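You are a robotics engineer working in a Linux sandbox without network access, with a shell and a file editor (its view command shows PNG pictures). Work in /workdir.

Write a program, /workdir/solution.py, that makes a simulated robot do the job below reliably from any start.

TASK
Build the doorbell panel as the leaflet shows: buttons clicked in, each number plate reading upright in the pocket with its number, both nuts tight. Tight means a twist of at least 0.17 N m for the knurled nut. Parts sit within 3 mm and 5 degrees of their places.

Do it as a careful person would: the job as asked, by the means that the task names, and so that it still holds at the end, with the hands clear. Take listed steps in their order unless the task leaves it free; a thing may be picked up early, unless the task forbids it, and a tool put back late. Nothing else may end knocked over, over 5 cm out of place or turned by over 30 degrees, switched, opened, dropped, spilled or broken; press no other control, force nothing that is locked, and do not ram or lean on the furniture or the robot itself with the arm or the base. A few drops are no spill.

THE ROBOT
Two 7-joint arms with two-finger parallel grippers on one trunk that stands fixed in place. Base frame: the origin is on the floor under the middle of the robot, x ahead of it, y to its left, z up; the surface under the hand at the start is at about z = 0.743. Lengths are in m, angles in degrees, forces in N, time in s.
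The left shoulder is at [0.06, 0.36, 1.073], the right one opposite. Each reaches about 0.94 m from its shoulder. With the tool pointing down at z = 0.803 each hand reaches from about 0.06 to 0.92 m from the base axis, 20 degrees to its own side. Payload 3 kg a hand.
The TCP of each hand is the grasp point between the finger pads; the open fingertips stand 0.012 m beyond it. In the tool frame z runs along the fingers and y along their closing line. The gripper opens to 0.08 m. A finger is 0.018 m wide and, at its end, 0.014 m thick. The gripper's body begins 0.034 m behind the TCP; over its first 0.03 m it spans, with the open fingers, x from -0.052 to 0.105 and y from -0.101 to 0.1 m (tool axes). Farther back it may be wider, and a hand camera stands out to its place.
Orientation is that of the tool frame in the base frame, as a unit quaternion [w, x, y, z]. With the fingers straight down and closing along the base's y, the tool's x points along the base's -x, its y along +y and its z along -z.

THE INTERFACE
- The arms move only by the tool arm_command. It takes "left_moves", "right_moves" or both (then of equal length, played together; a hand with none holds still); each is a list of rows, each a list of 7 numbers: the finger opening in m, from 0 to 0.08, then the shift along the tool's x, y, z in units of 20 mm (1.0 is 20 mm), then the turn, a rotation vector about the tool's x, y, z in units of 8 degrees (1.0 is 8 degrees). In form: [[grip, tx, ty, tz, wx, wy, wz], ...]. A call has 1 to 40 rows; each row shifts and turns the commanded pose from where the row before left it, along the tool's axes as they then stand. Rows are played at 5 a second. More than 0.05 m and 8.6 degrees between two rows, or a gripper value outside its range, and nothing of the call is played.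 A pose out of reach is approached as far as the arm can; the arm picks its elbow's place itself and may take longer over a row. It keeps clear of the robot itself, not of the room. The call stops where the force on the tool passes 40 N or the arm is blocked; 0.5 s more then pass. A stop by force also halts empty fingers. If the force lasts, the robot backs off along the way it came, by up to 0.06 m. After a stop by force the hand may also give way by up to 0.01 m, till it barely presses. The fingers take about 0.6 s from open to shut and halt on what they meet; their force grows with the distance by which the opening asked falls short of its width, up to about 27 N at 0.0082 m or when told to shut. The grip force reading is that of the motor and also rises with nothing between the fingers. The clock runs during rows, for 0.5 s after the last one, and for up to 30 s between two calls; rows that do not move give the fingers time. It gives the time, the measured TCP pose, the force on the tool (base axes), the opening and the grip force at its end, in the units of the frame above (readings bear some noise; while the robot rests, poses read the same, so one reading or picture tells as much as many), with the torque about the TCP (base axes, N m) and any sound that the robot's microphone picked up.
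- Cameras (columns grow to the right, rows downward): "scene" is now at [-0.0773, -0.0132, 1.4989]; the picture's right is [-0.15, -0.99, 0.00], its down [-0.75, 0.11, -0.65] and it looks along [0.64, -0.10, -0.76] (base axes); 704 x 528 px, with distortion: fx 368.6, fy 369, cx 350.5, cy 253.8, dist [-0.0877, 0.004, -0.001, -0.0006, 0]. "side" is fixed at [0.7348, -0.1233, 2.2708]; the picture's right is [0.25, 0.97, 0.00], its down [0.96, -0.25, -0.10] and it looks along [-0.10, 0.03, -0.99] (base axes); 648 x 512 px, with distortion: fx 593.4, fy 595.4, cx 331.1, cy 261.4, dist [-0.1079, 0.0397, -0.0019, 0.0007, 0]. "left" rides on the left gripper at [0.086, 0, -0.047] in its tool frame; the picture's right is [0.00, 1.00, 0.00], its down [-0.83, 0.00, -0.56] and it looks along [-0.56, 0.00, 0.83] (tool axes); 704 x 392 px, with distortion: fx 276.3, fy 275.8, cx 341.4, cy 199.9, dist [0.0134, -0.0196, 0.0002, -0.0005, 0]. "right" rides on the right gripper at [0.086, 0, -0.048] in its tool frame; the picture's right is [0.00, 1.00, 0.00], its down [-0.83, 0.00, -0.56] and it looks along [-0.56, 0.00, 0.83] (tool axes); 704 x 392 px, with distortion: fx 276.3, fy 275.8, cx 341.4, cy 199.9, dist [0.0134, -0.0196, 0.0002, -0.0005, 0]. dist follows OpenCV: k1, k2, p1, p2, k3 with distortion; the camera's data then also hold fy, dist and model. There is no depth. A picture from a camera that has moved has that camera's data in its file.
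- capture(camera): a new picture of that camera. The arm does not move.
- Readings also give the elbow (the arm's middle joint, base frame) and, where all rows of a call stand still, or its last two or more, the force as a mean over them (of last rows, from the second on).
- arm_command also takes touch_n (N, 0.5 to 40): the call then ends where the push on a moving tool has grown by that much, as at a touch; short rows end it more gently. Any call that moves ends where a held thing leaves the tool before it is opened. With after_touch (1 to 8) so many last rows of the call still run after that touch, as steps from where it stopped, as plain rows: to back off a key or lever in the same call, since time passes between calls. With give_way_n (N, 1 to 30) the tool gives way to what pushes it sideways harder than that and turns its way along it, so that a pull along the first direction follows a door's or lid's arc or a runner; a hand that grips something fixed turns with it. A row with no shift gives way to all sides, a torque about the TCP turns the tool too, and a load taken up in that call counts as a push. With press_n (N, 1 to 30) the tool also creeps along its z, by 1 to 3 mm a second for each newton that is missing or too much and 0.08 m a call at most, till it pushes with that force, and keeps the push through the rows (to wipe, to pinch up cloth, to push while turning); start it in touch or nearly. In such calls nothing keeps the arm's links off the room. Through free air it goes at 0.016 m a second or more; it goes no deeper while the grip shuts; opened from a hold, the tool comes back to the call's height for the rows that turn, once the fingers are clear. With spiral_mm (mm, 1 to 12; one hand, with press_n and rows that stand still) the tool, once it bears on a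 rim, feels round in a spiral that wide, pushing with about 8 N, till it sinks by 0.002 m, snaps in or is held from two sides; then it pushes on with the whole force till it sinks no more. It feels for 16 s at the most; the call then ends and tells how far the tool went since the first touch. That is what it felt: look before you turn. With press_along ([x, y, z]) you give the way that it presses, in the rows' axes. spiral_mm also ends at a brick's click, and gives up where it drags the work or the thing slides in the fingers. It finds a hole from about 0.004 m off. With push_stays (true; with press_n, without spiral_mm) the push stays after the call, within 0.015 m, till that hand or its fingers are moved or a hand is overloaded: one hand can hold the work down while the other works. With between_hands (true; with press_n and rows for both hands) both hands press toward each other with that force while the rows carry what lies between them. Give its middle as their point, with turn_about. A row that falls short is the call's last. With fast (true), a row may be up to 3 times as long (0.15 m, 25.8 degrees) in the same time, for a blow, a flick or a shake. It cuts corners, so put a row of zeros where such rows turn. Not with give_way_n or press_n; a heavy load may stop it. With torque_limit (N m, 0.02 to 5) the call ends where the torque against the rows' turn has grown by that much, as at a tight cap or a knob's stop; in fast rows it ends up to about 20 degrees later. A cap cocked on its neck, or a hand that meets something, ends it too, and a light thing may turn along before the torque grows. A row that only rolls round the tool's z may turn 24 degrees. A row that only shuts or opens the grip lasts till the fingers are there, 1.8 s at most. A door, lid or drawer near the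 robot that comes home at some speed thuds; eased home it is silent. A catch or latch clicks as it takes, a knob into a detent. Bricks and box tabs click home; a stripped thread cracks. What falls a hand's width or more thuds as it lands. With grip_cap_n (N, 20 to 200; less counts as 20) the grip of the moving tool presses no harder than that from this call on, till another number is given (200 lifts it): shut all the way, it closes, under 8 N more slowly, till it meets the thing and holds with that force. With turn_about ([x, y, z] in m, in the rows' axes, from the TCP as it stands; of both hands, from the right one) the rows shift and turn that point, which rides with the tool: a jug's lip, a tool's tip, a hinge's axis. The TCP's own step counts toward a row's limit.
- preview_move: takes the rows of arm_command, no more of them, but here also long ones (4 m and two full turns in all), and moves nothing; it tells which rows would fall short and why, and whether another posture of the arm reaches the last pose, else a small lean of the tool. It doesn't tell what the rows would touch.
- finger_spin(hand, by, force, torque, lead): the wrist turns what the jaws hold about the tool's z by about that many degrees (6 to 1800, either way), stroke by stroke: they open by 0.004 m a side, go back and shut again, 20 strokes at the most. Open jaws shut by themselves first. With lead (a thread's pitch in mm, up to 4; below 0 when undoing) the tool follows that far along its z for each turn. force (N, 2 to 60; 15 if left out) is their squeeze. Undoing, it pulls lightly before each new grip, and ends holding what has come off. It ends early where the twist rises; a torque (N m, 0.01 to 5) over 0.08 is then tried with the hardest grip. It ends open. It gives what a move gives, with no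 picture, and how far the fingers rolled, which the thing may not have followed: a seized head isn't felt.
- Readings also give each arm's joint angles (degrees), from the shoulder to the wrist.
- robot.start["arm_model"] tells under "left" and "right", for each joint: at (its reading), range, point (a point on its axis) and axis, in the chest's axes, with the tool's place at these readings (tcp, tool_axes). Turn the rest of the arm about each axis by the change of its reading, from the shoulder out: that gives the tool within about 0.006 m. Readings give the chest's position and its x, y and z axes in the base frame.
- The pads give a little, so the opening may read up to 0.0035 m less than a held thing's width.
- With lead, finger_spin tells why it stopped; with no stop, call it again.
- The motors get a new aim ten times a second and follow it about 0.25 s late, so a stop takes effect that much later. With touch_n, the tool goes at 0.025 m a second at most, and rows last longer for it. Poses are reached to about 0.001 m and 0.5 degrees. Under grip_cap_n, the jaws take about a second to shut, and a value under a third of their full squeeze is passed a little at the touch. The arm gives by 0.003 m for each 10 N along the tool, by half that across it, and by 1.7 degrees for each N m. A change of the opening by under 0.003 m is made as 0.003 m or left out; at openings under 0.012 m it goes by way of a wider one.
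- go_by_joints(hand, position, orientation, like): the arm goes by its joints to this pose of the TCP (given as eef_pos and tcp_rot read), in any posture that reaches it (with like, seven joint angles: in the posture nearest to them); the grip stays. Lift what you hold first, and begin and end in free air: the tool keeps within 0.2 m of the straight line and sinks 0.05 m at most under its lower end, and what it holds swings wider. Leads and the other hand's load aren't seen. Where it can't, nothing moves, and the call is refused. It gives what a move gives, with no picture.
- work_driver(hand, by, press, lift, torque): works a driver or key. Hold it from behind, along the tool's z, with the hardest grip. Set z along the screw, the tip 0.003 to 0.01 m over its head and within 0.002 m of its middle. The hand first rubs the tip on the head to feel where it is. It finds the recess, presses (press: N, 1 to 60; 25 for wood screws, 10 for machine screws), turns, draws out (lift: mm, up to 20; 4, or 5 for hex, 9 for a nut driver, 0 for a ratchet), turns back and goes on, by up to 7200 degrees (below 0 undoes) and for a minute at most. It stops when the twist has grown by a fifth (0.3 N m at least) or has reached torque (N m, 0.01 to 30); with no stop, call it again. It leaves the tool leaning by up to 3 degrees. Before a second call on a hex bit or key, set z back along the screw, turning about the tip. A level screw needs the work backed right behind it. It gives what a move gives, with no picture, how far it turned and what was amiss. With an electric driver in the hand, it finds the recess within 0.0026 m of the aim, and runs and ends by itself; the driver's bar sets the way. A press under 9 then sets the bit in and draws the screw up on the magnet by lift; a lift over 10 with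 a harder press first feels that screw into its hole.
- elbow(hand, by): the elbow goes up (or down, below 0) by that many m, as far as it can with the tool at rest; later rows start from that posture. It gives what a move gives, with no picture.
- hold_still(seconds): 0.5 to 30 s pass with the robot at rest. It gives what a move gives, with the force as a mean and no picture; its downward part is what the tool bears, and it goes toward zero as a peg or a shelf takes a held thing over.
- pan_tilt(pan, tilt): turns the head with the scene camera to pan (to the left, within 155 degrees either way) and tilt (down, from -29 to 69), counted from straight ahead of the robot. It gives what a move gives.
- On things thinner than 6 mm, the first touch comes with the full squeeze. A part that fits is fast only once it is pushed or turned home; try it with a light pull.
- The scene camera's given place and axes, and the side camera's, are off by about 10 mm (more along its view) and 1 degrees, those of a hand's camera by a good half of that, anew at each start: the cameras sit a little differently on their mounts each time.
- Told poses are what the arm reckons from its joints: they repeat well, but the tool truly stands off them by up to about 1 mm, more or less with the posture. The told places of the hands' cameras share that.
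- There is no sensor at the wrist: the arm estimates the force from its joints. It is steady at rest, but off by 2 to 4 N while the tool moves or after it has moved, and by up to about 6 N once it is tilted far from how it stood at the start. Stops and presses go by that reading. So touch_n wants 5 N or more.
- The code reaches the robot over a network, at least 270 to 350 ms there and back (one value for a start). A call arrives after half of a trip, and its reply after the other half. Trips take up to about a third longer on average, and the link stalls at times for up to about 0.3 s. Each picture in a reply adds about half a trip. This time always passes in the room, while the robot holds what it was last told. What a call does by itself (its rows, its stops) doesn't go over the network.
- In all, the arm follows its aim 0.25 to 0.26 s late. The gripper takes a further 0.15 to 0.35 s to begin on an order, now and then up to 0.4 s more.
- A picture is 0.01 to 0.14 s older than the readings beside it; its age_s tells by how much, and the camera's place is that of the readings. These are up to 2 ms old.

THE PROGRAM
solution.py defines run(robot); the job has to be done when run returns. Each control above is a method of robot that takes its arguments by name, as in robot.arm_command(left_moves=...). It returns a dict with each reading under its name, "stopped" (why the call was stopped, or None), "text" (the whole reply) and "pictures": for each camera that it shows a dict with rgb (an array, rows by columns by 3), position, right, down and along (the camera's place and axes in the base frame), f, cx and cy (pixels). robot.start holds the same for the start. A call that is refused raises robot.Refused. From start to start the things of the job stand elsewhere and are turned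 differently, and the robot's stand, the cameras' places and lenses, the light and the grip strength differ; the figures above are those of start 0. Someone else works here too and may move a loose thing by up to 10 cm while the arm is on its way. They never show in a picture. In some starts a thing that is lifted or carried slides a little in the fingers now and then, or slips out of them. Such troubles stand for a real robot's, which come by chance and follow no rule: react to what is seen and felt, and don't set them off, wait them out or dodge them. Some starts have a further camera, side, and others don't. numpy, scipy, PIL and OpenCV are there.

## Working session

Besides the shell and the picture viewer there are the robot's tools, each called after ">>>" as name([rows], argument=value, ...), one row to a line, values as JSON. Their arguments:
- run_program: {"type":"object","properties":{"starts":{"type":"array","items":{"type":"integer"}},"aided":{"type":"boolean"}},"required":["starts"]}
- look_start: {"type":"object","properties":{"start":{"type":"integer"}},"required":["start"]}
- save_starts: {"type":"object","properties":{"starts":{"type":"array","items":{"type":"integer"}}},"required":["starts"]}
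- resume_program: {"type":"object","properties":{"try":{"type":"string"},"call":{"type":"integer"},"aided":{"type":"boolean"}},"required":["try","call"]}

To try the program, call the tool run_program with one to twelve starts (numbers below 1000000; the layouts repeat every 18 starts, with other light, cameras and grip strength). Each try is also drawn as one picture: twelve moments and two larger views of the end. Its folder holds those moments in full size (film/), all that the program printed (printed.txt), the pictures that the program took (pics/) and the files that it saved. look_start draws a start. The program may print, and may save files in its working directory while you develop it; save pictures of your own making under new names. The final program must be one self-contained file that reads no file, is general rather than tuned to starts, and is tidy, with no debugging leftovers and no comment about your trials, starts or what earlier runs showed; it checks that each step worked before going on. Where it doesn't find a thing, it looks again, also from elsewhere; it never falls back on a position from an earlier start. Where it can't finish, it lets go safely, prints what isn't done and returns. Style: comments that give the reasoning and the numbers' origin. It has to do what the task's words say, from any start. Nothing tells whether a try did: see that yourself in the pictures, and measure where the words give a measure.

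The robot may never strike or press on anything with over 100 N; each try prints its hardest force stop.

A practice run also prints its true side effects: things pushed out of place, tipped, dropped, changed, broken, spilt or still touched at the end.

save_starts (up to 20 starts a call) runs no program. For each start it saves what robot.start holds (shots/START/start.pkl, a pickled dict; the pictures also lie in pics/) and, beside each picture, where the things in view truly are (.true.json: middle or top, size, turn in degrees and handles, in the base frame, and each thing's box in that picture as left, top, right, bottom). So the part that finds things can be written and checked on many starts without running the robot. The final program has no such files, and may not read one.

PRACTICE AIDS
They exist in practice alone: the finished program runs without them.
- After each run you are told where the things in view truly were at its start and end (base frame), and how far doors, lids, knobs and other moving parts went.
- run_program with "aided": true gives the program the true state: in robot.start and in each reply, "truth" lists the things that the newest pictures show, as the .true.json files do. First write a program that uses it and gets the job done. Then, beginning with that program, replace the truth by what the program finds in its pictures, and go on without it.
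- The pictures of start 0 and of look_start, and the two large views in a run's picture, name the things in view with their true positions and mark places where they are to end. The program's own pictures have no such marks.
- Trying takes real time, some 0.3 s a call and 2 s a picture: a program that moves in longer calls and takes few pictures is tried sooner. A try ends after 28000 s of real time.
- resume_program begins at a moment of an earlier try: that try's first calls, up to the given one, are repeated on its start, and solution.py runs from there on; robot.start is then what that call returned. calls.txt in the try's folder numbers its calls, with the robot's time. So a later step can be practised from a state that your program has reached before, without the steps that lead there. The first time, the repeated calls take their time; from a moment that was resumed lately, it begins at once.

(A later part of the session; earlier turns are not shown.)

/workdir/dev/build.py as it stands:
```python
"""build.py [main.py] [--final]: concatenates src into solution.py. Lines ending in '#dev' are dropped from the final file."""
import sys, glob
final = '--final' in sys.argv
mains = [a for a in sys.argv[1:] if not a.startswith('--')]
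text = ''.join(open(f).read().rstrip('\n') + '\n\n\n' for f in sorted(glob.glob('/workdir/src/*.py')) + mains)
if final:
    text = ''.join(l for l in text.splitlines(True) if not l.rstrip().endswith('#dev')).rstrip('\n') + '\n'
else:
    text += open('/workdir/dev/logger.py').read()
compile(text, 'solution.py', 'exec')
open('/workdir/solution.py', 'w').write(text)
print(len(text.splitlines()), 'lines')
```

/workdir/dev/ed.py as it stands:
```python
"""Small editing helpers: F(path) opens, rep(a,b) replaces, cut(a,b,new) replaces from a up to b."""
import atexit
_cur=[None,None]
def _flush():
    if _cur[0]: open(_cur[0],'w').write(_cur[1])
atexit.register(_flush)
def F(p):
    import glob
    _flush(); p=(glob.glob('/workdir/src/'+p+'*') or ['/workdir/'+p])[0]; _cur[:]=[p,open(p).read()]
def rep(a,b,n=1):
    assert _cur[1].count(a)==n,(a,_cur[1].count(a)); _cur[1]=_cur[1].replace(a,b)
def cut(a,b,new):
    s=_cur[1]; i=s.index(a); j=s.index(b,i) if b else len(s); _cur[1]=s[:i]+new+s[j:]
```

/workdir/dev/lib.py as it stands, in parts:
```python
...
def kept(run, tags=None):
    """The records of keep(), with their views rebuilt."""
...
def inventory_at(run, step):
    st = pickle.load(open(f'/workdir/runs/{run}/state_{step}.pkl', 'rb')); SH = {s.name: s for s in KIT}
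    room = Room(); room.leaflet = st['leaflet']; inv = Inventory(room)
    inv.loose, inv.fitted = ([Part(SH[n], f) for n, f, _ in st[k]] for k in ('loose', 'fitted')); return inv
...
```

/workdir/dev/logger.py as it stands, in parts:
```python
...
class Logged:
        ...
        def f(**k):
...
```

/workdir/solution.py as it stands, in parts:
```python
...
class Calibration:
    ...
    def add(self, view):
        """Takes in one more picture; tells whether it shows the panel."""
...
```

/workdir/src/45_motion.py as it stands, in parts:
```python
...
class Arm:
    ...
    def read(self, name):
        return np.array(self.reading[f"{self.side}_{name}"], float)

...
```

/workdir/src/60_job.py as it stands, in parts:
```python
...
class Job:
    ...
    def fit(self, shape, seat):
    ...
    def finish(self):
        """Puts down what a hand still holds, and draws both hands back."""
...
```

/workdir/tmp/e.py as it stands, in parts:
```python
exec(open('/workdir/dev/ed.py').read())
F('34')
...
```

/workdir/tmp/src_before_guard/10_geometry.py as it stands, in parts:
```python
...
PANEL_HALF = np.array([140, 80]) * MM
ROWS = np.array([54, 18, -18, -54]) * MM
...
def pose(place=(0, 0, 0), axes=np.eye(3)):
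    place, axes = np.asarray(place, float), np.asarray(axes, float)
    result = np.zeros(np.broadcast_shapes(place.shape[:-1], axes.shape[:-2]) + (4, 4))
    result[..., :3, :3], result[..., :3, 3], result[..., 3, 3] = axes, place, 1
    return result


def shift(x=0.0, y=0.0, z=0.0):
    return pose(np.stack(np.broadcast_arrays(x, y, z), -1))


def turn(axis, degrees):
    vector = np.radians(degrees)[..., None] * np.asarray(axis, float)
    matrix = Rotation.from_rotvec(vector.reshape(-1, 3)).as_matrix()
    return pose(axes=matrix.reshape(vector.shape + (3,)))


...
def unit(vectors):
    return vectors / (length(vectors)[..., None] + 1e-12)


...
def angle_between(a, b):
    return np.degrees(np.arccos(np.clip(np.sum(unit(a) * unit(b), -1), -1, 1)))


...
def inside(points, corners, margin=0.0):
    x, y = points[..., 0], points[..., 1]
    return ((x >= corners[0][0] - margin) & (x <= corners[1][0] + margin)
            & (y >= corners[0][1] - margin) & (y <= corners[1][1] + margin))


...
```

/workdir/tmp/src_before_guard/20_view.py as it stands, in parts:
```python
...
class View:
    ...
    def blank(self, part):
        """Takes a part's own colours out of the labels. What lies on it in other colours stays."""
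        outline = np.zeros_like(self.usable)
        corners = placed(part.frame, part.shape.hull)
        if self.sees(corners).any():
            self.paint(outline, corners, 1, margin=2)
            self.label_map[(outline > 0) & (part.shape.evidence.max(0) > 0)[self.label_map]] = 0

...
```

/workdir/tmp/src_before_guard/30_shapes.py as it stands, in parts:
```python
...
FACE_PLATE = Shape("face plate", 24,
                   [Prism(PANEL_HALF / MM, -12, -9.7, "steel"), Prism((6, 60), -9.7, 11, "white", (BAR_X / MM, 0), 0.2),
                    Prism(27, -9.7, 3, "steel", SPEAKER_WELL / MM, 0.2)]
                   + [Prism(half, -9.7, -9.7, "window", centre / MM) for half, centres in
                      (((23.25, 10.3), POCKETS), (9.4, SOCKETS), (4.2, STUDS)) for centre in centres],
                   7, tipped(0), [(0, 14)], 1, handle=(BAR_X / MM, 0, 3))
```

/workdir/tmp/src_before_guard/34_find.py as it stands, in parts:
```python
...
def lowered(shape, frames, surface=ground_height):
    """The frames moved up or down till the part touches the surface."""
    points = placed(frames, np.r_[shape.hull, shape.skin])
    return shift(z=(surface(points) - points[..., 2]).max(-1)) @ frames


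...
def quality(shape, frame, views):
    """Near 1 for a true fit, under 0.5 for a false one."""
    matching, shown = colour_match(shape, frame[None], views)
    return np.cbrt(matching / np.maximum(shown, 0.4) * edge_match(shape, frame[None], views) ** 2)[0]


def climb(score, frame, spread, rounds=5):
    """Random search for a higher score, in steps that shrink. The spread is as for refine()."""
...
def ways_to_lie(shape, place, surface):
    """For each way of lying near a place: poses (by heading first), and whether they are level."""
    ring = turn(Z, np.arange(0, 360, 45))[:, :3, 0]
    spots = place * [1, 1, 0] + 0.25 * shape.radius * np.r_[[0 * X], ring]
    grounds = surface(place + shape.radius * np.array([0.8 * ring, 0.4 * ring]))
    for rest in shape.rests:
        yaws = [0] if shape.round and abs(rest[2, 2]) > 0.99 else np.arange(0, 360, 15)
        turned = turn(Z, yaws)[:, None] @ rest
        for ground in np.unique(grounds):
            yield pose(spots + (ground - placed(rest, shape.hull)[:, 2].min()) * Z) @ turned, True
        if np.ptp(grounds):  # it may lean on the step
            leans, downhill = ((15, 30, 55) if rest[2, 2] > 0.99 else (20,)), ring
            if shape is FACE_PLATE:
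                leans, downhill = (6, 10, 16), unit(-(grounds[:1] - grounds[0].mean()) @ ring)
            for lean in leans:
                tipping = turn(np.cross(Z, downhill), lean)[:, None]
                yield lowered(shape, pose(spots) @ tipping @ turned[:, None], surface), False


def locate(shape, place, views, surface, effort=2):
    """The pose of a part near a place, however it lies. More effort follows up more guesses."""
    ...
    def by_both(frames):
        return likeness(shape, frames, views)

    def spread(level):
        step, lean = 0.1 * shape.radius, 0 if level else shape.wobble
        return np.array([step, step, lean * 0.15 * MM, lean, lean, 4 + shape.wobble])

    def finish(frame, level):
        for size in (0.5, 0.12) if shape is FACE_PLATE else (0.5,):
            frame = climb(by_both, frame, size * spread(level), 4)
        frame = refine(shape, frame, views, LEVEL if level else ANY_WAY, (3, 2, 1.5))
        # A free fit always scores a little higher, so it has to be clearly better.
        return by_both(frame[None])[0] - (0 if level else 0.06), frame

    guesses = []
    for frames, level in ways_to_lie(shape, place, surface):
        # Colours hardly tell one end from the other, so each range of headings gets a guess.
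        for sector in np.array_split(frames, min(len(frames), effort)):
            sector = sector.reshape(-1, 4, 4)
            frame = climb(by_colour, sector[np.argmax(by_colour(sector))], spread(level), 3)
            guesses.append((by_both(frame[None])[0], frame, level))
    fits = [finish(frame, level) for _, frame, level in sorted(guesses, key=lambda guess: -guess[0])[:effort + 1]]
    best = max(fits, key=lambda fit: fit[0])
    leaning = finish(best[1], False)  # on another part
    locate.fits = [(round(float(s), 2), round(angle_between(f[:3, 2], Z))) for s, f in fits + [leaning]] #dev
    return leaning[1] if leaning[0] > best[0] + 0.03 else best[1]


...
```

```bash
cd /workdir && grep -l "CHAOS face\|face plate slipped" runs/*/trace.txt | while read f; do echo "$f $(grep -c 'STEP 18' $f) $(grep 'CHAOS face\|face plate slipped' $f | cut -c1-80 | tr '\n' ' ') $(ls $(dirname $f) | grep -c 'log.pkl\|keep.pkl')"; done; sed -n 1,200p src/30_shapes.py; cat dev/t_find.py
```

```text
runs/028_start21/trace.txt 1 [610 1343s] CHAOS face plate [-0.2667 -0.0905  0.    ]  2
runs/028_start26/trace.txt 1 [553 1193s] CHAOS face plate [-0.1295 -0.0441  0.    ]  2
runs/028_start35/trace.txt 1 [455 934s] TROUBLE the face plate slipped out of the fingers [471 961s] TROUBLE the face plate slipped out of the fingers  2
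runs/028_start41/trace.txt 1 [427 892s] CHAOS face plate [-0.1175 -0.0402  0.    ]  2
runs/028_start46/trace.txt 1 [538 1152s] CHAOS face plate [-0.063  -0.0215  0.    ]  2
runs/028_start85/trace.txt 1 [587 1278s] CHAOS face plate [-0.2395 -0.0815  0.    ]  2
runs/035_start232/trace.txt 1 [755 1650s] CHAOS face plate [-0.042  -0.0142  0.    ]  2
runs/035_start245/trace.txt 0 [730 1643s] CHAOS face plate [-0.2439 -0.0838  0.    ]  2
# ======================================================================================
# The parts' shapes
# ======================================================================================

class Prism:
    """An upright cylinder (radius) or box (two half widths) of a part. Sizes are in mm.

    One without height is a mark on a face. Trust is less for rounded or mirroring edges,
    which don't show quite where they are.
    """

    def __init__(self, half, bottom, top, material, centre=(0, 0), trust=1.0, facing=1):
        self.half, self.centre = np.atleast_1d(half) * MM, np.array([*centre, 0]) * MM
        self.bottom, self.top = bottom * MM, top * MM
        self.material, self.trust, self.facing = material, trust, facing
        self.round, self.flat = len(self.half) == 1, bottom == top

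    def distance(self, points):
        across = (points - self.centre)[..., :2]
        across = length(across)[..., None] if self.round else np.abs(across)
        along = np.maximum(self.bottom - points[..., 2:], points[..., 2:] - self.top)
        excess = np.concatenate([across - self.half, along], -1)
        deepest = np.maximum(np.maximum(excess[..., 0], excess[..., 1]), excess[..., -1])
        return length(np.maximum(excess, 0)) + np.minimum(deepest, 0)

    def corners(self, sides):
        if self.round:
            return self.centre + self.half * turn(Z, np.arange(sides) * 360 / sides)[:, :3, 0]
        return self.centre + np.array([[1, -1, 0], [1, 1, 0], [-1, 1, 0], [-1, -1, 0]]) * [*self.half, 0]

    def edges(self, spacing):
        """Rows of: point, tangent, the normals of the two faces, sharpness, trust."""
        rows = []

        def line(a, b, one, other, sharp):
            count = max(1, round(length(b - a) / spacing))
            for share in (np.arange(count) + 0.5) / count:
                rows.append([*(a + share * (b - a)), *unit(b - a), *one, *other, sharp, self.trust])

        sides = max(16, round(6.3 * self.half[0] / spacing))
        ring = self.corners(sides)
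        if self.round:  # the middles of the polygon's sides are to lie on the circle
            ring = self.centre + (ring - self.centre) / np.cos(np.pi / sides)
        ends = [(self.top, self.facing)] if self.flat else [(self.top, 1), (self.bottom, -1)]
        for (a, b), (z, up) in itertools.product(zip(ring, np.roll(ring, -1, 0)), ends):
            line(a + z * Z, b + z * Z, up * Z, up * Z if self.flat else unit(np.cross(b - a, Z)), True)
        if not self.flat:
            ring = self.corners(48)
            normals = unit(np.cross(ring - np.roll(ring, 1, 0), Z))
            for corner, one, other in zip(ring, normals, np.roll(normals, -1, 0)):
                line(corner + self.bottom * Z, corner + self.top * Z, one, other, not self.round)
        return np.array(rows)


class Shape:
    """A kind of part. Its origin is the middle of its outline and height, z points up.

    Sizes are in mm. The sides are the ways to grip it, as the heading of the closing line
    and the width there; the first one suits its seat. The fingertips go past the handle by depth.
    """

    def __init__(self, name, height, prisms, spacing, rests, sides, depth, self_righting=30, handle=(0, 0, 0)):
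        self.name, self.height, self.prisms = name, height * MM, prisms
        self.sides, self.depth, self.handle = sides, depth * MM, np.array(handle) * MM
        self.self_righting = self_righting  # it falls back onto its foot from this tilt
        self.solids = [prism for prism in prisms if not prism.flat]
        self.round = all(prism.round for prism in prisms)
        self.rests = np.array(rests)  # the ways in which it can lie on a level top
        self.edges = np.concatenate([prism.edges(spacing * MM) for prism in prisms])
        self.hull = np.concatenate([solid.corners(16) + z * Z for solid in self.solids
                                    for z in (solid.bottom, solid.top)])
        self.radius = length(self.hull).max()
        self.skin, self.normals, self.materials = self.cover(1.6 * spacing * MM)
        self.evidence = np.array([EVIDENCE[material] for material in self.materials])
        self.wobble = np.degrees(2.5 * MM / self.radius)  # what a fit of its tilt may be off by
        self._shown = {}

    def distance(self, points):
        return np.min([solid.distance(points) for solid in self.solids], 0)

    def relief(self, points):
        """The height of the upright part's top at each point; -1 beside it and in its windows."""
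        heights = np.full(points.shape[:-1], -1.0)
        for prism in self.prisms:
            over = prism.distance(points * [1, 1, 0] + prism.top * Z) <= 0
            heights[over] = -1 if prism.material == "window" else prism.top
        return heights

    def cover(self, spacing):
        """Evenly spread points on the surface, their normals and their materials."""
        ticks = np.arange(-self.radius, self.radius, spacing)
        # A skew lattice meets all faces alike.
        points = rotated(turn(unit(np.array([1, 2, 3])), 50), np.stack(grid(ticks, ticks, ticks), 1))
        points = points[np.abs(self.distance(points)) < spacing / 2]
        normals = unit(np.stack([self.distance(points + 1e-5 * axis) - self.distance(points)
                                 for axis in (X, Y, Z)], 1))
        points = points - self.distance(points)[:, None] * normals
        materials = np.full(len(points), self.prisms[0].material, object)
        for prism in self.prisms:
            # A mark may stand a little proud of the face that bears it.
            onto = points * [1, 1, 0] + prism.top * Z if prism.flat else points
            bears = (prism.distance(onto) < 0.01 * MM) & (length(onto - points) < 2 * MM)
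            points[bears], materials[bears] = onto[bears], prism.material
        if self.name == "nut":  # its flat faces are polished
            materials[(materials == "steel") & (np.abs(normals[:, 2]) > 0.7)] = "mirror"
        return points, normals, materials

    def unhidden(self, points, eye):
        """Which of the points on the part the part itself doesn't hide from the eye."""
        way = np.geomspace(0.7 * MM, 50 * MM, 14)[:, None, None] * unit(eye - points)
        return self.distance(points + way).min(0) > -0.05 * MM

    def visible_edges(self, eye):
        """Points, tangents and trust of the edges that show from the eye (part's frame)."""
        sight = unit(eye - self.edges[:, :3])
        one, other = (np.sum(sight * self.edges[:, i:i + 3], 1) > 0 for i in (6, 9))
        edges = self.edges[np.where(self.edges[:, 12] > 0, one | other, one ^ other)]
        edges = edges[self.unhidden(edges[:, :3], eye)]
        return edges[:, :3], edges[:, 3:6], edges[:, 13]

    def shown(self, eyes):
        """For each eye (part's frame), the area with which each point of the skin shows."""
        sights = unit(eyes)
        cells, which = np.unique(np.round(4 * sights), axis=0, return_inverse=True)
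        for cell in map(tuple, cells):
            if cell not in self._shown:
                far = 0.15 * unit(np.array(cell))
                self._shown[cell] = self.unhidden(self.skin + 0.7 * MM * self.normals, far)
        table = np.array([self._shown[cell] for cell in map(tuple, cells)])
        return np.maximum(sights @ self.normals.T, 0) * table[which.ravel()] * (4 / len(self.skin))


def tipped(*degrees):
    return [turn(X, angle) for angle in degrees]


SPEAKER = Shape("speaker", 16, [Prism(23, -7.5, 7.5, "black")], 4, tipped(0, 90), [(0, 46)], 0.5, 45)
BUTTON = Shape("button", 19, [Prism(8, -9.2, 6.7, "brass"), Prism(5.65, 8.3, 8.3, "white")],
               1.7, tipped(0, 90, 180), [(0, 16)], 1, 34)
NUT = Shape("nut", 16, [Prism(12.3, -3, 8, "steel"), Prism(7, -8, -3, "steel", trust=0.5),
                        Prism(3.35, 8, 8, "hole"), Prism(3.35, -8, -8, "hole", facing=-1)],
            1.8, tipped(0, 43, 90, 180), [(0, 24.6)], 0, 30)
PLATE_COLOURS = ["red", "orange", "yellow", "green", "teal", "blue", "purple", "pink"]  # 1 to 8
PLATES = [Shape(f"plate {number}", 16,
                [Prism((23.7, 10.7), -8, -3.9, colour, trust=0.4), Prism((21.7, 8.7), -3.9, 7.7, colour, trust=0.6),
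                 Prism((16, 6), 8.2, 8.2, "white")],
                2.5, tipped(0, 100, 180) + [turn(Y, 100)], [(90, 18.5), (0, 46)], 0, 45)
          for number, colour in enumerate(PLATE_COLOURS, 1)]
BACK_PANEL = Shape("back panel", 0, [Prism(PANEL_HALF / MM, MAT_Z / MM, 0, "black")], 8, tipped(0), [], 0)
BAR_X = 26 * MM
FACE_PLATE = Shape("face plate", 24,
                   [Prism(PANEL_HALF / MM, -12, -9.7, "steel"), Prism((6, 60), -9.7, 11, "white", (BAR_X / MM, 0), 0.2),
                    Prism(27, -9.7, 3, "steel", SPEAKER_WELL / MM, 0.2)]
                   + [Prism(half, -9.7, -9.7, "window", centre / MM) for half, centres in
                      (((23.25, 10.3), POCKETS), (9.4, SOCKETS), (4.2, STUDS)) for centre in centres],
                   7, tipped(0), [(0, 14)], 1, handle=(BAR_X / MM, 0, 3))
exec(open('/workdir/dev/lib.py').read())
VERBOSE[0] = '-v' in sys.argv
runs=[r for r in GATHER if r.split('start')[1] in sys.argv] or GATHER
ims=[]
for run in runs:
    vs,truth=gathered(run); vs=[v for v in vs if not v.calib]; t=time.time()
    room=Room(); room.leaflet=find_leaflet(vs); t1=time.time()-t; inv=Inventory(room); inv.search(vs,[BENCH[0],(.62,.35)])
    L=room.leaflet
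    print(run,'t %.1f %.1f'%(t1,time.time()-t),'leaflet',None if L is None else (L[:2,3],round(np.degrees(np.arctan2(L[1,0],L[0,0])))),'missing',[(s.name,inv.missing(s)) for s in KIT if inv.missing(s)], 'worst q', sorted((round(float(p.quality),2),p.shape.name) for p in inv.loose)[:2])
    for sh,(n,p,yaw,tilt) in zip([SPEAKER]+PLATES+[FACE_PLATE]+[BUTTON]*6,truth):
        c=[q for q in inv.loose if q.shape is sh]
        if not c: continue
        q=min(c,key=lambda q:length(q.place-p)); f=q.frame; lg=0
        if sh in PLATES:
            lg=legibility(f,best_views(vs,q.place)); f=f@turn(Z,180*(lg<0))
        dy=0 if sh.round else wrapped(np.degrees(np.arctan2(f[1,0],f[0,0]))-yaw)
        if length(q.place-p)>.0025 or abs(q.tilt-tilt)>5 or abs(dy)>3 or (sh in PLATES and abs(lg)<.15): print('    ',sh.name,((q.place-p)*1000).round(1),'tilt %.0f/%.0f dyaw %.0f leg %.2f'%(q.tilt,tilt,dy,lg))
    for q in inv.loose:
        if q.tilt>3:
            for v in best_views(vs,q.place,2): ims.append(label(crop(v,q.place,q.shape.radius*1.5,150,[(placed(q.frame,q.shape.visible_edges(placed(inverse(q.frame),v.eye[None])[0])[0]),(0,255,255))]),'%s t%.0f q%.2f'%(run[9:],q.tilt,q.quality)))
save('a',tile(ims,10))
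```

```bash
cd /workdir && for f in runs/03[34]_*/trace.txt runs/02[0-9]_*/trace.txt runs/03[012]_*/trace.txt; do n=$(grep -c "slipped out" $f); [ $n -gt 0 ] && echo "$f $(grep 'slipped out' $f | sed 's/TROUBLE the//; s/slipped out of the fingers//' | tr '\n' ' ')"; done | cut -c1-200 | tail -50; ls runs | wc -l
```

```text
runs/033_start220/trace.txt [603 1255s]  nut  
runs/033_start221/trace.txt [487 964s]  plate 8  
runs/033_start222/trace.txt [257 516s]  button  [455 955s]  button  
runs/033_start224/trace.txt [383 801s]  button  
runs/034_start208/trace.txt [326 645s]  button  [395 781s]  button  
runs/034_start226/trace.txt [93 172s]  speaker  [496 1032s]  plate 7  
runs/034_start228/trace.txt [147 270s]  button  [467 921s]  plate 5  
runs/034_start235/trace.txt [90 165s]  speaker  [475 968s]  plate 5  
runs/034_start243/trace.txt [120 253s]  speaker  
runs/023_start10/trace.txt [418 857s]  plate 5  
runs/023_start14/trace.txt [221 423s]  button  [290 577s]  button  
runs/023_start15/trace.txt [99 196s]  speaker  [437 904s]  plate 5  [573 1181s]  plate 5  
runs/025_start1/trace.txt [83 151s]  speaker  [418 852s]  plate 6  
runs/025_start11/trace.txt [119 223s]  button  
runs/025_start22/trace.txt [256 517s]  button  
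runs/025_start30/trace.txt [546 1282s]  nut  
runs/025_start40/trace.txt [176 324s]  button  
runs/026_start11/trace.txt [299 611s]  button  
runs/026_start67/trace.txt [668 1500s]  plate 6  
runs/028_start21/trace.txt [293 631s]  button  
runs/028_start35/trace.txt [455 934s]  face plate  [471 961s]  face plate  
runs/028_start46/trace.txt [449 968s]  plate 6  [483 1035s]  plate 7  
runs/028_start85/trace.txt [289 607s]  button  
runs/029_start201/trace.txt [287 630s]  button  [325 720s]  button  [395 878s]  button  [753 1808s]  nut  
runs/029_start202/trace.txt [244 472s]  button  
runs/029_start211/trace.txt [149 282s]  button  [434 920s]  plate 1  [450 955s]  plate 1  [693 1489s]  nut  [747 1726s]  nut  
runs/032_start208/trace.txt [93 164s]  speaker  [109 191s]  speaker  
runs/032_start216/trace.txt [337 666s]  plate 1  [726 1611s]  nut  
140
```

```bash
cd /workdir && cat > tmp/fp2.py <<'E'
exec(open('/workdir/dev/lib.py').read())
for run in ['028_start21','028_start26','028_start35','028_start41','028_start46','028_start85','035_start232','035_start245']:
    try: recs = [k for k in kept(run, ['inspect']) if k['name'] == 'face plate'][1:3]
    except Exception as e: print(run, repr(e)); continue
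    inv = inventory_at(run, 17); inv.loose = [p for p in inv.loose if p.shape is not FACE_PLATE]
    for r in recs[:1]:
        vs = r['views']
        for v, o in itertools.product(vs, inv.fitted): v.blank(o)
        for off in ((0, 0), (0.015, -0.01), (-0.015, 0.015)):
            t = time.time(); f = locate(FACE_PLATE, r['frame'][:3, 3] + [*off, 0], vs[:2], inv.surface, 2)
            print(run, r['n'], (r['frame'][:3, 3] * 1000).round(), '->', (f[:3, 3] * 1000).round(), 'tilt %.1f q %.2f t %.1f' % (angle_between(f[:3, 2], Z), quality(FACE_PLATE, f, vs[:2]), time.time() - t), f[:2, 2])
E
OMP_NUM_THREADS=1 python3 tmp/fp2.py > tmp/o0.txt 2>&1; cat tmp/o0.txt
python3 - <<'E'
exec(open('/workdir/dev/ed.py').read())
F('34')
rep("""        if np.ptp(grounds):  # it may lean on the step
            leans, downhill = ((15, 30, 55) if rest[2, 2] > 0.99 else (20,)), ring
            if shape is FACE_PLATE:
                leans, downhill = (6, 10, 16), unit(-(grounds[:1] - grounds[0].mean()) @ ring)
            for lean in leans:
                tipping = turn(np.cross(Z, downhill), lean)[:, None]
                yield lowered(shape, pose(spots) @ tipping @ turned[:, None], surface), False
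""","""        # It may lean on a step. The face plate is so long that it can reach the panel's edge from afar.
        leans, downhill = ((15, 30, 55) if rest[2, 2] > 0.99 else (20,)) if np.ptp(grounds) else (), ring
        if shape is FACE_PLATE and inside(place, [-PANEL_HALF, PANEL_HALF], -PANEL_HALF[0]):
            leans, downhill = (7, 11, 16), np.copysign([X, Y], place)
        for lean in leans:
            tipping = turn(np.cross(Z, downhill), lean)[:, None]
            yield lowered(shape, pose(spots) @ tipping @ turned[:, None], surface), False
""")
E
grep -n "def inside" -A4 src/10*; grep -n "PANEL_HALF =" src/*; OMP_NUM_THREADS=1 python3 tmp/fp2.py
```

```text
028_start21 628 [-266.  -91.   -1.] -> [-266.  -91.   -2.] tilt 6.5 q 0.94 t 0.6 [-0.113 -0.001]
028_start21 628 [-266.  -91.   -1.] -> [-266.  -91.   -2.] tilt 6.5 q 0.94 t 0.6 [-0.113 -0.001]
028_start21 628 [-266.  -91.   -1.] -> [-266.  -91.   -4.] tilt 5.5 q 0.86 t 0.3 [-0.096 -0.008]
028_start26 584 [-132.  -44.   29.] -> [-132.  -44.   29.] tilt 19.7 q 0.92 t 0.7 [-0.337  0.01 ]
028_start26 584 [-132.  -44.   29.] -> [-132.  -44.   29.] tilt 19.7 q 0.92 t 0.7 [-0.337  0.011]
028_start26 584 [-132.  -44.   29.] -> [-132.  -44.   29.] tilt 19.7 q 0.92 t 0.8 [-0.337  0.01 ]
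028_start35 465 [-306. -105.  -18.] -> [-306. -105.  -18.] tilt 0.0 q 0.96 t 0.6 [-0. -0.]
028_start35 465 [-306. -105.  -18.] -> [-306. -105.  -17.] tilt 0.1 q 0.96 t 0.6 [-0.    -0.001]
028_start35 465 [-306. -105.  -18.] -> [-306. -105.  -18.] tilt 0.0 q 0.96 t 0.6 [-0. -0.]
028_start41 442 [-127.  -63.   14.] -> [-127.  -63.   14.] tilt 5.4 q 0.95 t 0.7 [-0.094  0.001]
028_start41 442 [-127.  -63.   14.] -> [-127.  -63.   14.] tilt 5.4 q 0.95 t 0.8 [-0.094  0.   ]
028_start41 442 [-127.  -63.   14.] -> [-127.  -63.   14.] tilt 5.4 q 0.95 t 0.8 [-0.094  0.   ]
028_start46 563 [-62. -22.  30.] -> [-62. -22.  30.] tilt 2.3 q 0.96 t 0.8 [0.041 0.002]
028_start46 563 [-62. -22.  30.] -> [-62. -22.  30.] tilt 2.3 q 0.96 t 0.8 [0.041 0.002]
028_start46 563 [-62. -22.  30.] -> [-62. -22.  30.] tilt 2.3 q 0.96 t 0.7 [0.041 0.002]
028_start85 602 [-240.  -81.   10.] -> [-241.  -77.  -18.] tilt 0.0 q 0.29 t 0.3 [0. 0.]
028_start85 602 [-240.  -81.   10.] -> [-240.  -81.   10.] tilt 11.1 q 0.93 t 0.6 [-0.193  0.002]
028_start85 602 [-240.  -81.   10.] -> [-218.  -81.   14.] tilt 10.8 q 0.55 t 0.6 [-0.187  0.002]
035_start232 770 [-41. -17.  30.] -> [-41. -17.  30.] tilt 2.4 q 0.95 t 0.9 [0.042 0.   ]
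035_start232 770 [-41. -17.  30.] -> [-41. -53.  30.] tilt 2.4 q 0.76 t 0.8 [0.041 0.002]
035_start232 770 [-41. -17.  30.] -> [-41. -17.  30.] tilt 2.3 q 0.95 t 0.9 [0.04  0.002]
035_start245 745 [-238.  -78.  -18.] -> [-243.  -83.    9.] tilt 11.1 q 0.93 t 0.6 [-0.192  0.003]
035_start245 745 [-238.  -78.  -18.] -> [-243.  -83.    9.] tilt 11.1 q 0.93 t 0.6 [-0.192  0.003]
035_start245 745 [-238.  -78.  -18.] -> [-243.  -83.    9.] tilt 11.1 q 0.93 t 0.6 [-0.192  0.003]
151:def inside(points, corners, margin=0.0):
152-    x, y = points[..., 0], points[..., 1]
153-    return ((x >= corners[0][0] - margin) & (x <= corners[1][0] + margin)
154-            & (y >= corners[0][1] - margin) & (y <= corners[1][1] + margin))
155-
src/10_geometry.py:27:PANEL_HALF = np.array([140, 80]) * MM
028_start21 628 [-266.  -91.   -1.] -> [-266. -127.   -2.] tilt 6.5 q 0.71 t 1.8 [-0.113  0.002]
028_start21 628 [-266.  -91.   -1.] -> [-266.  -91.   -2.] tilt 6.5 q 0.94 t 1.6 [-0.113 -0.001]
028_start21 628 [-266.  -91.   -1.] -> [-266.  -91.   -4.] tilt 5.5 q 0.86 t 0.3 [-0.096 -0.008]
028_start26 584 [-132.  -44.   29.] -> [-132.  -44.   29.] tilt 19.7 q 0.92 t 2.3 [-0.337  0.011]
028_start26 584 [-132.  -44.   29.] -> [-132.  -44.   29.] tilt 19.6 q 0.92 t 2.3 [-0.336  0.008]
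028_start26 584 [-132.  -44.   29.] -> [-132.  -44.   29.] tilt 19.7 q 0.92 t 2.2 [-0.337  0.01 ]
028_start35 465 [-306. -105.  -18.] -> [-306. -105.  -18.] tilt 0.0 q 0.96 t 1.6 [-0. -0.]
028_start35 465 [-306. -105.  -18.] -> [-306. -141.  -18.] tilt 0.0 q 0.75 t 1.6 [-0.  0.]
028_start35 465 [-306. -105.  -18.] -> [-306. -105.  -18.] tilt 0.0 q 0.96 t 1.6 [-0. -0.]
028_start41 442 [-127.  -63.   14.] -> [-127.  -63.   14.] tilt 5.4 q 0.95 t 2.2 [-0.094  0.001]
028_start41 442 [-127.  -63.   14.] -> [-127.  -63.   14.] tilt 5.4 q 0.95 t 2.2 [-0.094 -0.002]
028_start41 442 [-127.  -63.   14.] -> [-127.  -63.   14.] tilt 5.3 q 0.95 t 2.1 [-0.092 -0.007]
028_start46 563 [-62. -22.  30.] -> [-62. -22.  30.] tilt 2.3 q 0.96 t 2.8 [0.041 0.002]
028_start46 563 [-62. -22.  30.] -> [-62. -22.  30.] tilt 2.3 q 0.96 t 2.8 [0.041 0.002]
028_start46 563 [-62. -22.  30.] -> [-62. -22.  30.] tilt 2.3 q 0.96 t 2.7 [ 0.041 -0.001]
028_start85 602 [-240.  -81.   10.] -> [-241.  -77.  -18.] tilt 0.0 q 0.29 t 0.3 [0. 0.]
028_start85 602 [-240.  -81.   10.] -> [-240.  -81.   10.] tilt 11.1 q 0.92 t 1.7 [-0.193  0.002]
028_start85 602 [-240.  -81.   10.] -> [-242.  -77.  -18.] tilt 0.0 q 0.30 t 1.6 [-0. -0.]
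035_start232 770 [-41. -17.  30.] -> [-41. -17.  30.] tilt 2.4 q 0.95 t 3.0 [0.042 0.   ]
035_start232 770 [-41. -17.  30.] -> [-42. -55.  29.] tilt 12.1 q 0.46 t 3.0 [-0.126 -0.169]
035_start232 770 [-41. -17.  30.] -> [-41. -17.  30.] tilt 2.4 q 0.95 t 3.0 [0.042 0.   ]
035_start245 745 [-238.  -78.  -18.] -> [-243.  -83.    9.] tilt 11.1 q 0.92 t 1.7 [-0.193  0.005]
035_start245 745 [-238.  -78.  -18.] -> [-243.  -83.    9.] tilt 11.0 q 0.93 t 1.7 [-0.19   0.003]
035_start245 745 [-238.  -78.  -18.] -> [-243.  -83.    9.] tilt 11.0 q 0.93 t 1.7 [-0.19   0.003]
```

```bash
cd /workdir && sed -n 1,60p src/10_geometry.py
```

```text
"""Builds the doorbell panel in the leaflet's order: speaker, eight buttons, number
plates 1-4 and 5-8, face plate, two knurled nuts.

Everything is planned in the frame of the back panel as it lies at first: the origin
is the middle of its top, x runs to the right as its digits read, y away from the
reader, z up. The panel also serves as the target on which each hand camera is
calibrated. Parts are found by fitting their edges to the hand cameras' pictures. A part
that can't go straight to its place (tipped over, or out of the placing arm's reach) is
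first set down on the mat, as often as it takes to right it.

Lengths are in m, angles in degrees, forces in N, unless a name or comment says otherwise.
"""
import functools
import itertools
import re

import cv2
import numpy as np
from scipy.ndimage import maximum_filter
from scipy.optimize import least_squares
from scipy.spatial.transform import Rotation

MM = 0.001
X, Y, Z = np.eye(3)

# ---- The kit and the bench, measured by triangulation in calibrated hand pictures. ----
PANEL_HALF = np.array([140, 80]) * MM
ROWS = np.array([54, 18, -18, -54]) * MM
SOCKETS = np.array([[x * MM, y] for x in (-46, 47) for y in ROWS])
POCKETS = np.array([[x * MM, y] for x in (-8, 85) for y in ROWS])  # numbered 1 to 8
SPEAKER_WELL = np.array([-88, 36]) * MM
POCKET_HALF, SOCKET_RADIUS, WELL_RADIUS = np.array([25, 12]) * MM, 9 * MM, 24 * MM
STUDS = np.array([[-118, -40], [126, 0]]) * MM
STUD_TOP = 20 * MM
FLOOR = -6 * MM  # of sockets, pockets and the well
MAT_Z, BENCH_Z = -30 * MM, -39 * MM
MAT = np.array([[-0.450, -0.215], [0.410, 0.125]])  # lower and upper corner
TAPE = np.array([[-0.320, 0.125], [0.180, 0.165]])
BENCH = np.array([[-0.610, -0.245], [0.770, 0.515]])
# Centroid of each printed digit from the middle of its pocket.
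DIGIT_OFFSETS = np.array([[-0.27, -0.62], [-0.04, -0.20], [0.38, -0.06], [0.33, -0.21],
                          [-0.18, 0.18], [-0.45, -0.13], [-0.11, 1.62], [-0.22, 0.04]]) * MM
DIGITS = np.c_[POCKETS + DIGIT_OFFSETS, np.full(8, -5.5 * MM)]
# The bench's height is told as about 0.743 m; this only seeds the search for the panel.
PANEL_HEIGHT_GUESS = 0.743 - BENCH_Z

# ---- The gripper, from the robot's description. ----
TIP = 12 * MM  # fingertips beyond the TCP
FINGER_HALF_WIDTH, FINGER_THICKNESS = 9 * MM, 14 * MM
OPEN = 80 * MM
EMPTY_GAP = 8 * MM  # well under the thinnest handle, the face plate's bar


class Trouble(Exception):
    """A step didn't work out; the caller looks again and retries."""


class NoWay(Trouble):
    """No clear way to a pose was found; nothing has moved."""
```

```bash
cd /workdir && python3 - <<'E'
exec(open('/workdir/dev/ed.py').read())
F('34')
rep("[-PANEL_HALF, PANEL_HALF], -PANEL_HALF[0]):", "[-PANEL_HALF, PANEL_HALF], shape.radius):")
rep("""    best = max(fits, key=lambda fit: fit[0])
    leaning""", """    best = max(fits, key=lambda fit: fit[0])
    if shape is FACE_PLATE:  # most of its edges also match when it is taken to lie one row aside
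        aside = [finish(best[1] @ shift(y=side * (ROWS[0] - ROWS[1])), False) for side in (1, -1)]
        best = max([best] + aside, key=lambda fit: fit[0])
    leaning""")
E
OMP_NUM_THREADS=1 python3 tmp/fp2.py
```

```text
028_start21 628 [-266.  -91.   -1.] -> [-266.  -91.   -2.] tilt 6.5 q 0.94 t 1.0 [-0.113 -0.001]
028_start21 628 [-266.  -91.   -1.] -> [-266.  -91.   -2.] tilt 6.4 q 0.94 t 0.9 [-0.112 -0.003]
028_start21 628 [-266.  -91.   -1.] -> [-266.  -91.   -1.] tilt 6.2 q 0.93 t 0.9 [-0.109 -0.006]
028_start26 584 [-132.  -44.   29.] -> [-132.  -44.   28.] tilt 19.3 q 0.91 t 1.2 [-0.331  0.004]
028_start26 584 [-132.  -44.   29.] -> [-132.  -44.   29.] tilt 19.7 q 0.92 t 1.2 [-0.336  0.01 ]
028_start26 584 [-132.  -44.   29.] -> [-132.  -44.   29.] tilt 19.7 q 0.92 t 1.1 [-0.337  0.011]
028_start35 465 [-306. -105.  -18.] -> [-306. -105.  -18.] tilt 0.0 q 0.96 t 1.8 [-0. -0.]
028_start35 465 [-306. -105.  -18.] -> [-306. -105.  -17.] tilt 0.2 q 0.96 t 0.9 [ 0.    -0.003]
028_start35 465 [-306. -105.  -18.] -> [-306. -141.  -17.] tilt 0.2 q 0.75 t 1.8 [0.001 0.003]
028_start41 442 [-127.  -63.   14.] -> [-127.  -63.   14.] tilt 5.4 q 0.95 t 1.1 [-0.094  0.001]
028_start41 442 [-127.  -63.   14.] -> [-127.  -63.   14.] tilt 5.4 q 0.95 t 1.1 [-0.093 -0.002]
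028_start41 442 [-127.  -63.   14.] -> [-127.  -63.   14.] tilt 5.4 q 0.95 t 1.1 [-0.094  0.001]
028_start46 563 [-62. -22.  30.] -> [-62. -22.  30.] tilt 2.3 q 0.96 t 1.2 [ 0.039 -0.002]
028_start46 563 [-62. -22.  30.] -> [-62. -22.  30.] tilt 2.3 q 0.96 t 1.3 [0.041 0.002]
028_start46 563 [-62. -22.  30.] -> [-62. -22.  30.] tilt 2.3 q 0.96 t 1.3 [0.041 0.   ]
028_start85 602 [-240.  -81.   10.] -> [-240.  -81.   10.] tilt 11.1 q 0.92 t 1.0 [-0.193  0.002]
028_start85 602 [-240.  -81.   10.] -> [-240.  -81.   10.] tilt 11.1 q 0.93 t 1.0 [-0.193  0.002]
028_start85 602 [-240.  -81.   10.] -> [-240.  -81.   10.] tilt 11.1 q 0.92 t 0.9 [-0.193  0.002]
035_start232 770 [-41. -17.  30.] -> [-41. -17.  30.] tilt 2.4 q 0.95 t 1.3 [0.042 0.   ]
035_start232 770 [-41. -17.  30.] -> [-41. -17.  30.] tilt 2.4 q 0.95 t 1.3 [0.042 0.   ]
035_start232 770 [-41. -17.  30.] -> [-41. -17.  30.] tilt 2.4 q 0.95 t 1.3 [0.042 0.   ]
035_start245 745 [-238.  -78.  -18.] -> [-243.  -83.    9.] tilt 11.1 q 0.93 t 0.9 [-0.192  0.003]
035_start245 745 [-238.  -78.  -18.] -> [-243.  -83.    9.] tilt 10.9 q 0.93 t 1.0 [-0.19   0.001]
035_start245 745 [-238.  -78.  -18.] -> [-243.  -83.    9.] tilt 11.1 q 0.93 t 0.9 [-0.192  0.003]
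```

```bash
cd /workdir && python3 - <<'E'
exec(open('/workdir/dev/ed.py').read())
F('34')
cut("    if shape is FACE_PLATE:  # most of its edges also match", "    leaning = finish", "")
rep("""        for size in (0.5, 0.12) if shape is FACE_PLATE else (0.5,):
            frame = climb(by_both, frame, size * spread(level), 4)
""", """        frame = climb(by_both, frame, 0.5 * spread(level), 4)
        if shape is FACE_PLATE:  # most of its edges also match if it is taken to lie whole rows aside
            frame = climb(by_both, frame, 0.12 * spread(level), 4)
            frame = max(frame @ shift(y=np.arange(-2, 3) * (ROWS[0] - ROWS[1])), key=lambda f: by_both(f[None])[0])
""")
E
OMP_NUM_THREADS=1 python3 tmp/fp2.py
```

```text
028_start21 628 [-266.  -91.   -1.] -> [-266.  -91.   -2.] tilt 6.5 q 0.94 t 0.9 [-0.113 -0.001]
028_start21 628 [-266.  -91.   -1.] -> [-266.  -91.   -2.] tilt 6.5 q 0.94 t 0.8 [-0.113 -0.001]
028_start21 628 [-266.  -91.   -1.] -> [-266.  -91.   -2.] tilt 6.5 q 0.94 t 0.8 [-0.113 -0.001]
028_start26 584 [-132.  -44.   29.] -> [-132.  -44.   29.] tilt 19.7 q 0.92 t 1.0 [-0.337  0.01 ]
028_start26 584 [-132.  -44.   29.] -> [-132.  -44.   29.] tilt 19.7 q 0.92 t 1.0 [-0.337  0.01 ]
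028_start26 584 [-132.  -44.   29.] -> [-132.  -44.   29.] tilt 19.7 q 0.92 t 1.0 [-0.337  0.011]
028_start35 465 [-306. -105.  -18.] -> [-306. -105.  -18.] tilt 0.0 q 0.96 t 1.8 [-0. -0.]
028_start35 465 [-306. -105.  -18.] -> [-306. -105.  -18.] tilt 0.0 q 0.96 t 0.8 [-0. -0.]
028_start35 465 [-306. -105.  -18.] -> [-306. -105.  -17.] tilt 0.1 q 0.96 t 1.7 [-0.    -0.001]
028_start41 442 [-127.  -63.   14.] -> [-127.  -63.   14.] tilt 5.4 q 0.95 t 1.0 [-0.094  0.001]
028_start41 442 [-127.  -63.   14.] -> [-127.  -63.   14.] tilt 5.4 q 0.95 t 1.0 [-0.094  0.001]
028_start41 442 [-127.  -63.   14.] -> [-127.  -63.   14.] tilt 5.4 q 0.95 t 1.0 [-0.094  0.001]
028_start46 563 [-62. -22.  30.] -> [-62. -22.  30.] tilt 2.3 q 0.96 t 1.2 [0.041 0.002]
028_start46 563 [-62. -22.  30.] -> [-62. -22.  30.] tilt 2.3 q 0.96 t 1.1 [0.041 0.001]
028_start46 563 [-62. -22.  30.] -> [-64. -19.  14.] tilt 3.7 q 0.48 t 1.1 [ 0.022 -0.061]
028_start85 602 [-240.  -81.   10.] -> [-240.  -81.   10.] tilt 11.1 q 0.92 t 0.8 [-0.193  0.002]
028_start85 602 [-240.  -81.   10.] -> [-240.  -81.   10.] tilt 11.1 q 0.92 t 0.9 [-0.193  0.002]
028_start85 602 [-240.  -81.   10.] -> [-240.  -81.   10.] tilt 11.1 q 0.92 t 0.9 [-0.193  0.002]
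035_start232 770 [-41. -17.  30.] -> [-41. -17.  30.] tilt 2.4 q 0.95 t 1.2 [0.042 0.   ]
035_start232 770 [-41. -17.  30.] -> [-41. -17.  30.] tilt 2.4 q 0.95 t 1.2 [0.042 0.   ]
035_start232 770 [-41. -17.  30.] -> [-41. -17.  30.] tilt 2.4 q 0.95 t 1.3 [0.042 0.   ]
035_start245 745 [-238.  -78.  -18.] -> [-243.  -83.    9.] tilt 11.1 q 0.93 t 0.8 [-0.192  0.003]
035_start245 745 [-238.  -78.  -18.] -> [-243.  -83.    9.] tilt 11.0 q 0.93 t 0.9 [-0.191  0.002]
035_start245 745 [-238.  -78.  -18.] -> [-243.  -83.    9.] tilt 11.0 q 0.93 t 0.8 [-0.19  0.  ]
```

```bash
cd /workdir && python3 dev/build.py --final && awk 'length>120 {print FILENAME": "FNR": "length": "$0}' solution.py; python3 - <<'E'
import re,ast
s=open('/workdir/solution.py').read(); t=ast.parse(s)
names=set()
for n in ast.walk(t):
    if isinstance(n,(ast.FunctionDef,ast.ClassDef)): names.add(n.name)
    elif isinstance(n,ast.Name) and isinstance(n.ctx,ast.Store): names.add(n.id)
    elif isinstance(n,ast.Attribute) and isinstance(n.ctx,ast.Store): names.add(n.attr)
    elif isinstance(n,ast.arg): names.add(n.arg)
    elif isinstance(n,ast.alias): names.add((n.asname or n.name))
loads={n.id for n in ast.walk(t) if isinstance(n,ast.Name) and isinstance(n.ctx,ast.Load)}|{n.attr for n in ast.walk(t) if isinstance(n,ast.Attribute) and isinstance(n.ctx,ast.Load)}
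print(sorted(names-loads))
E
python3 -m pyflakes solution.py 2>&1 | head
```

```text
2295 lines
solution.py: 752: 123:     heights[on_panel] = FLOOR * ((np.abs(spots - POCKETS) < POCKET_HALF).all(2) | (length(spots - SOCKETS) < SOCKET_RADIUS)
solution.py: 899: 125:         guesses.append(np.array([spots[np.argmax(by_edges(spots @ way))] @ way for way in (leans @ ends).reshape(-1, 4, 4)]))
solution.py: 1049: 124:                 doubt = sum(part.shape is shape and part.distance(frame[None, :3, 3])[0] < 10 * MM for part in self.refuted)
solution.py: 1405: 124:         ways = [np.array([tool, shift(inward * slant) @ low, *(shift(inward * (slant + step), ahead * step) @ [low, high])])
solution.py: 1483: 125:         return self.call("arm_command", **{f"{self.side}_moves": [[self.grip, *map(float, row)] for row in rows]}, **options)
solution.py: 1774: 121:             good[tipped_over] = (arm.leeway(again) > 3 * MM) & (hand_clearance(inventory, again, OPEN, part)[1] > 3 * MM)
solution.py: 2271: 121:         raise Trouble(f"the {shape.name} " + ("can't be brought to its place" if at_hand() else "is nowhere to be seen"))
['_', '__init__', 'box_corners', 'run']
python3.13: No module named pyflakes
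```

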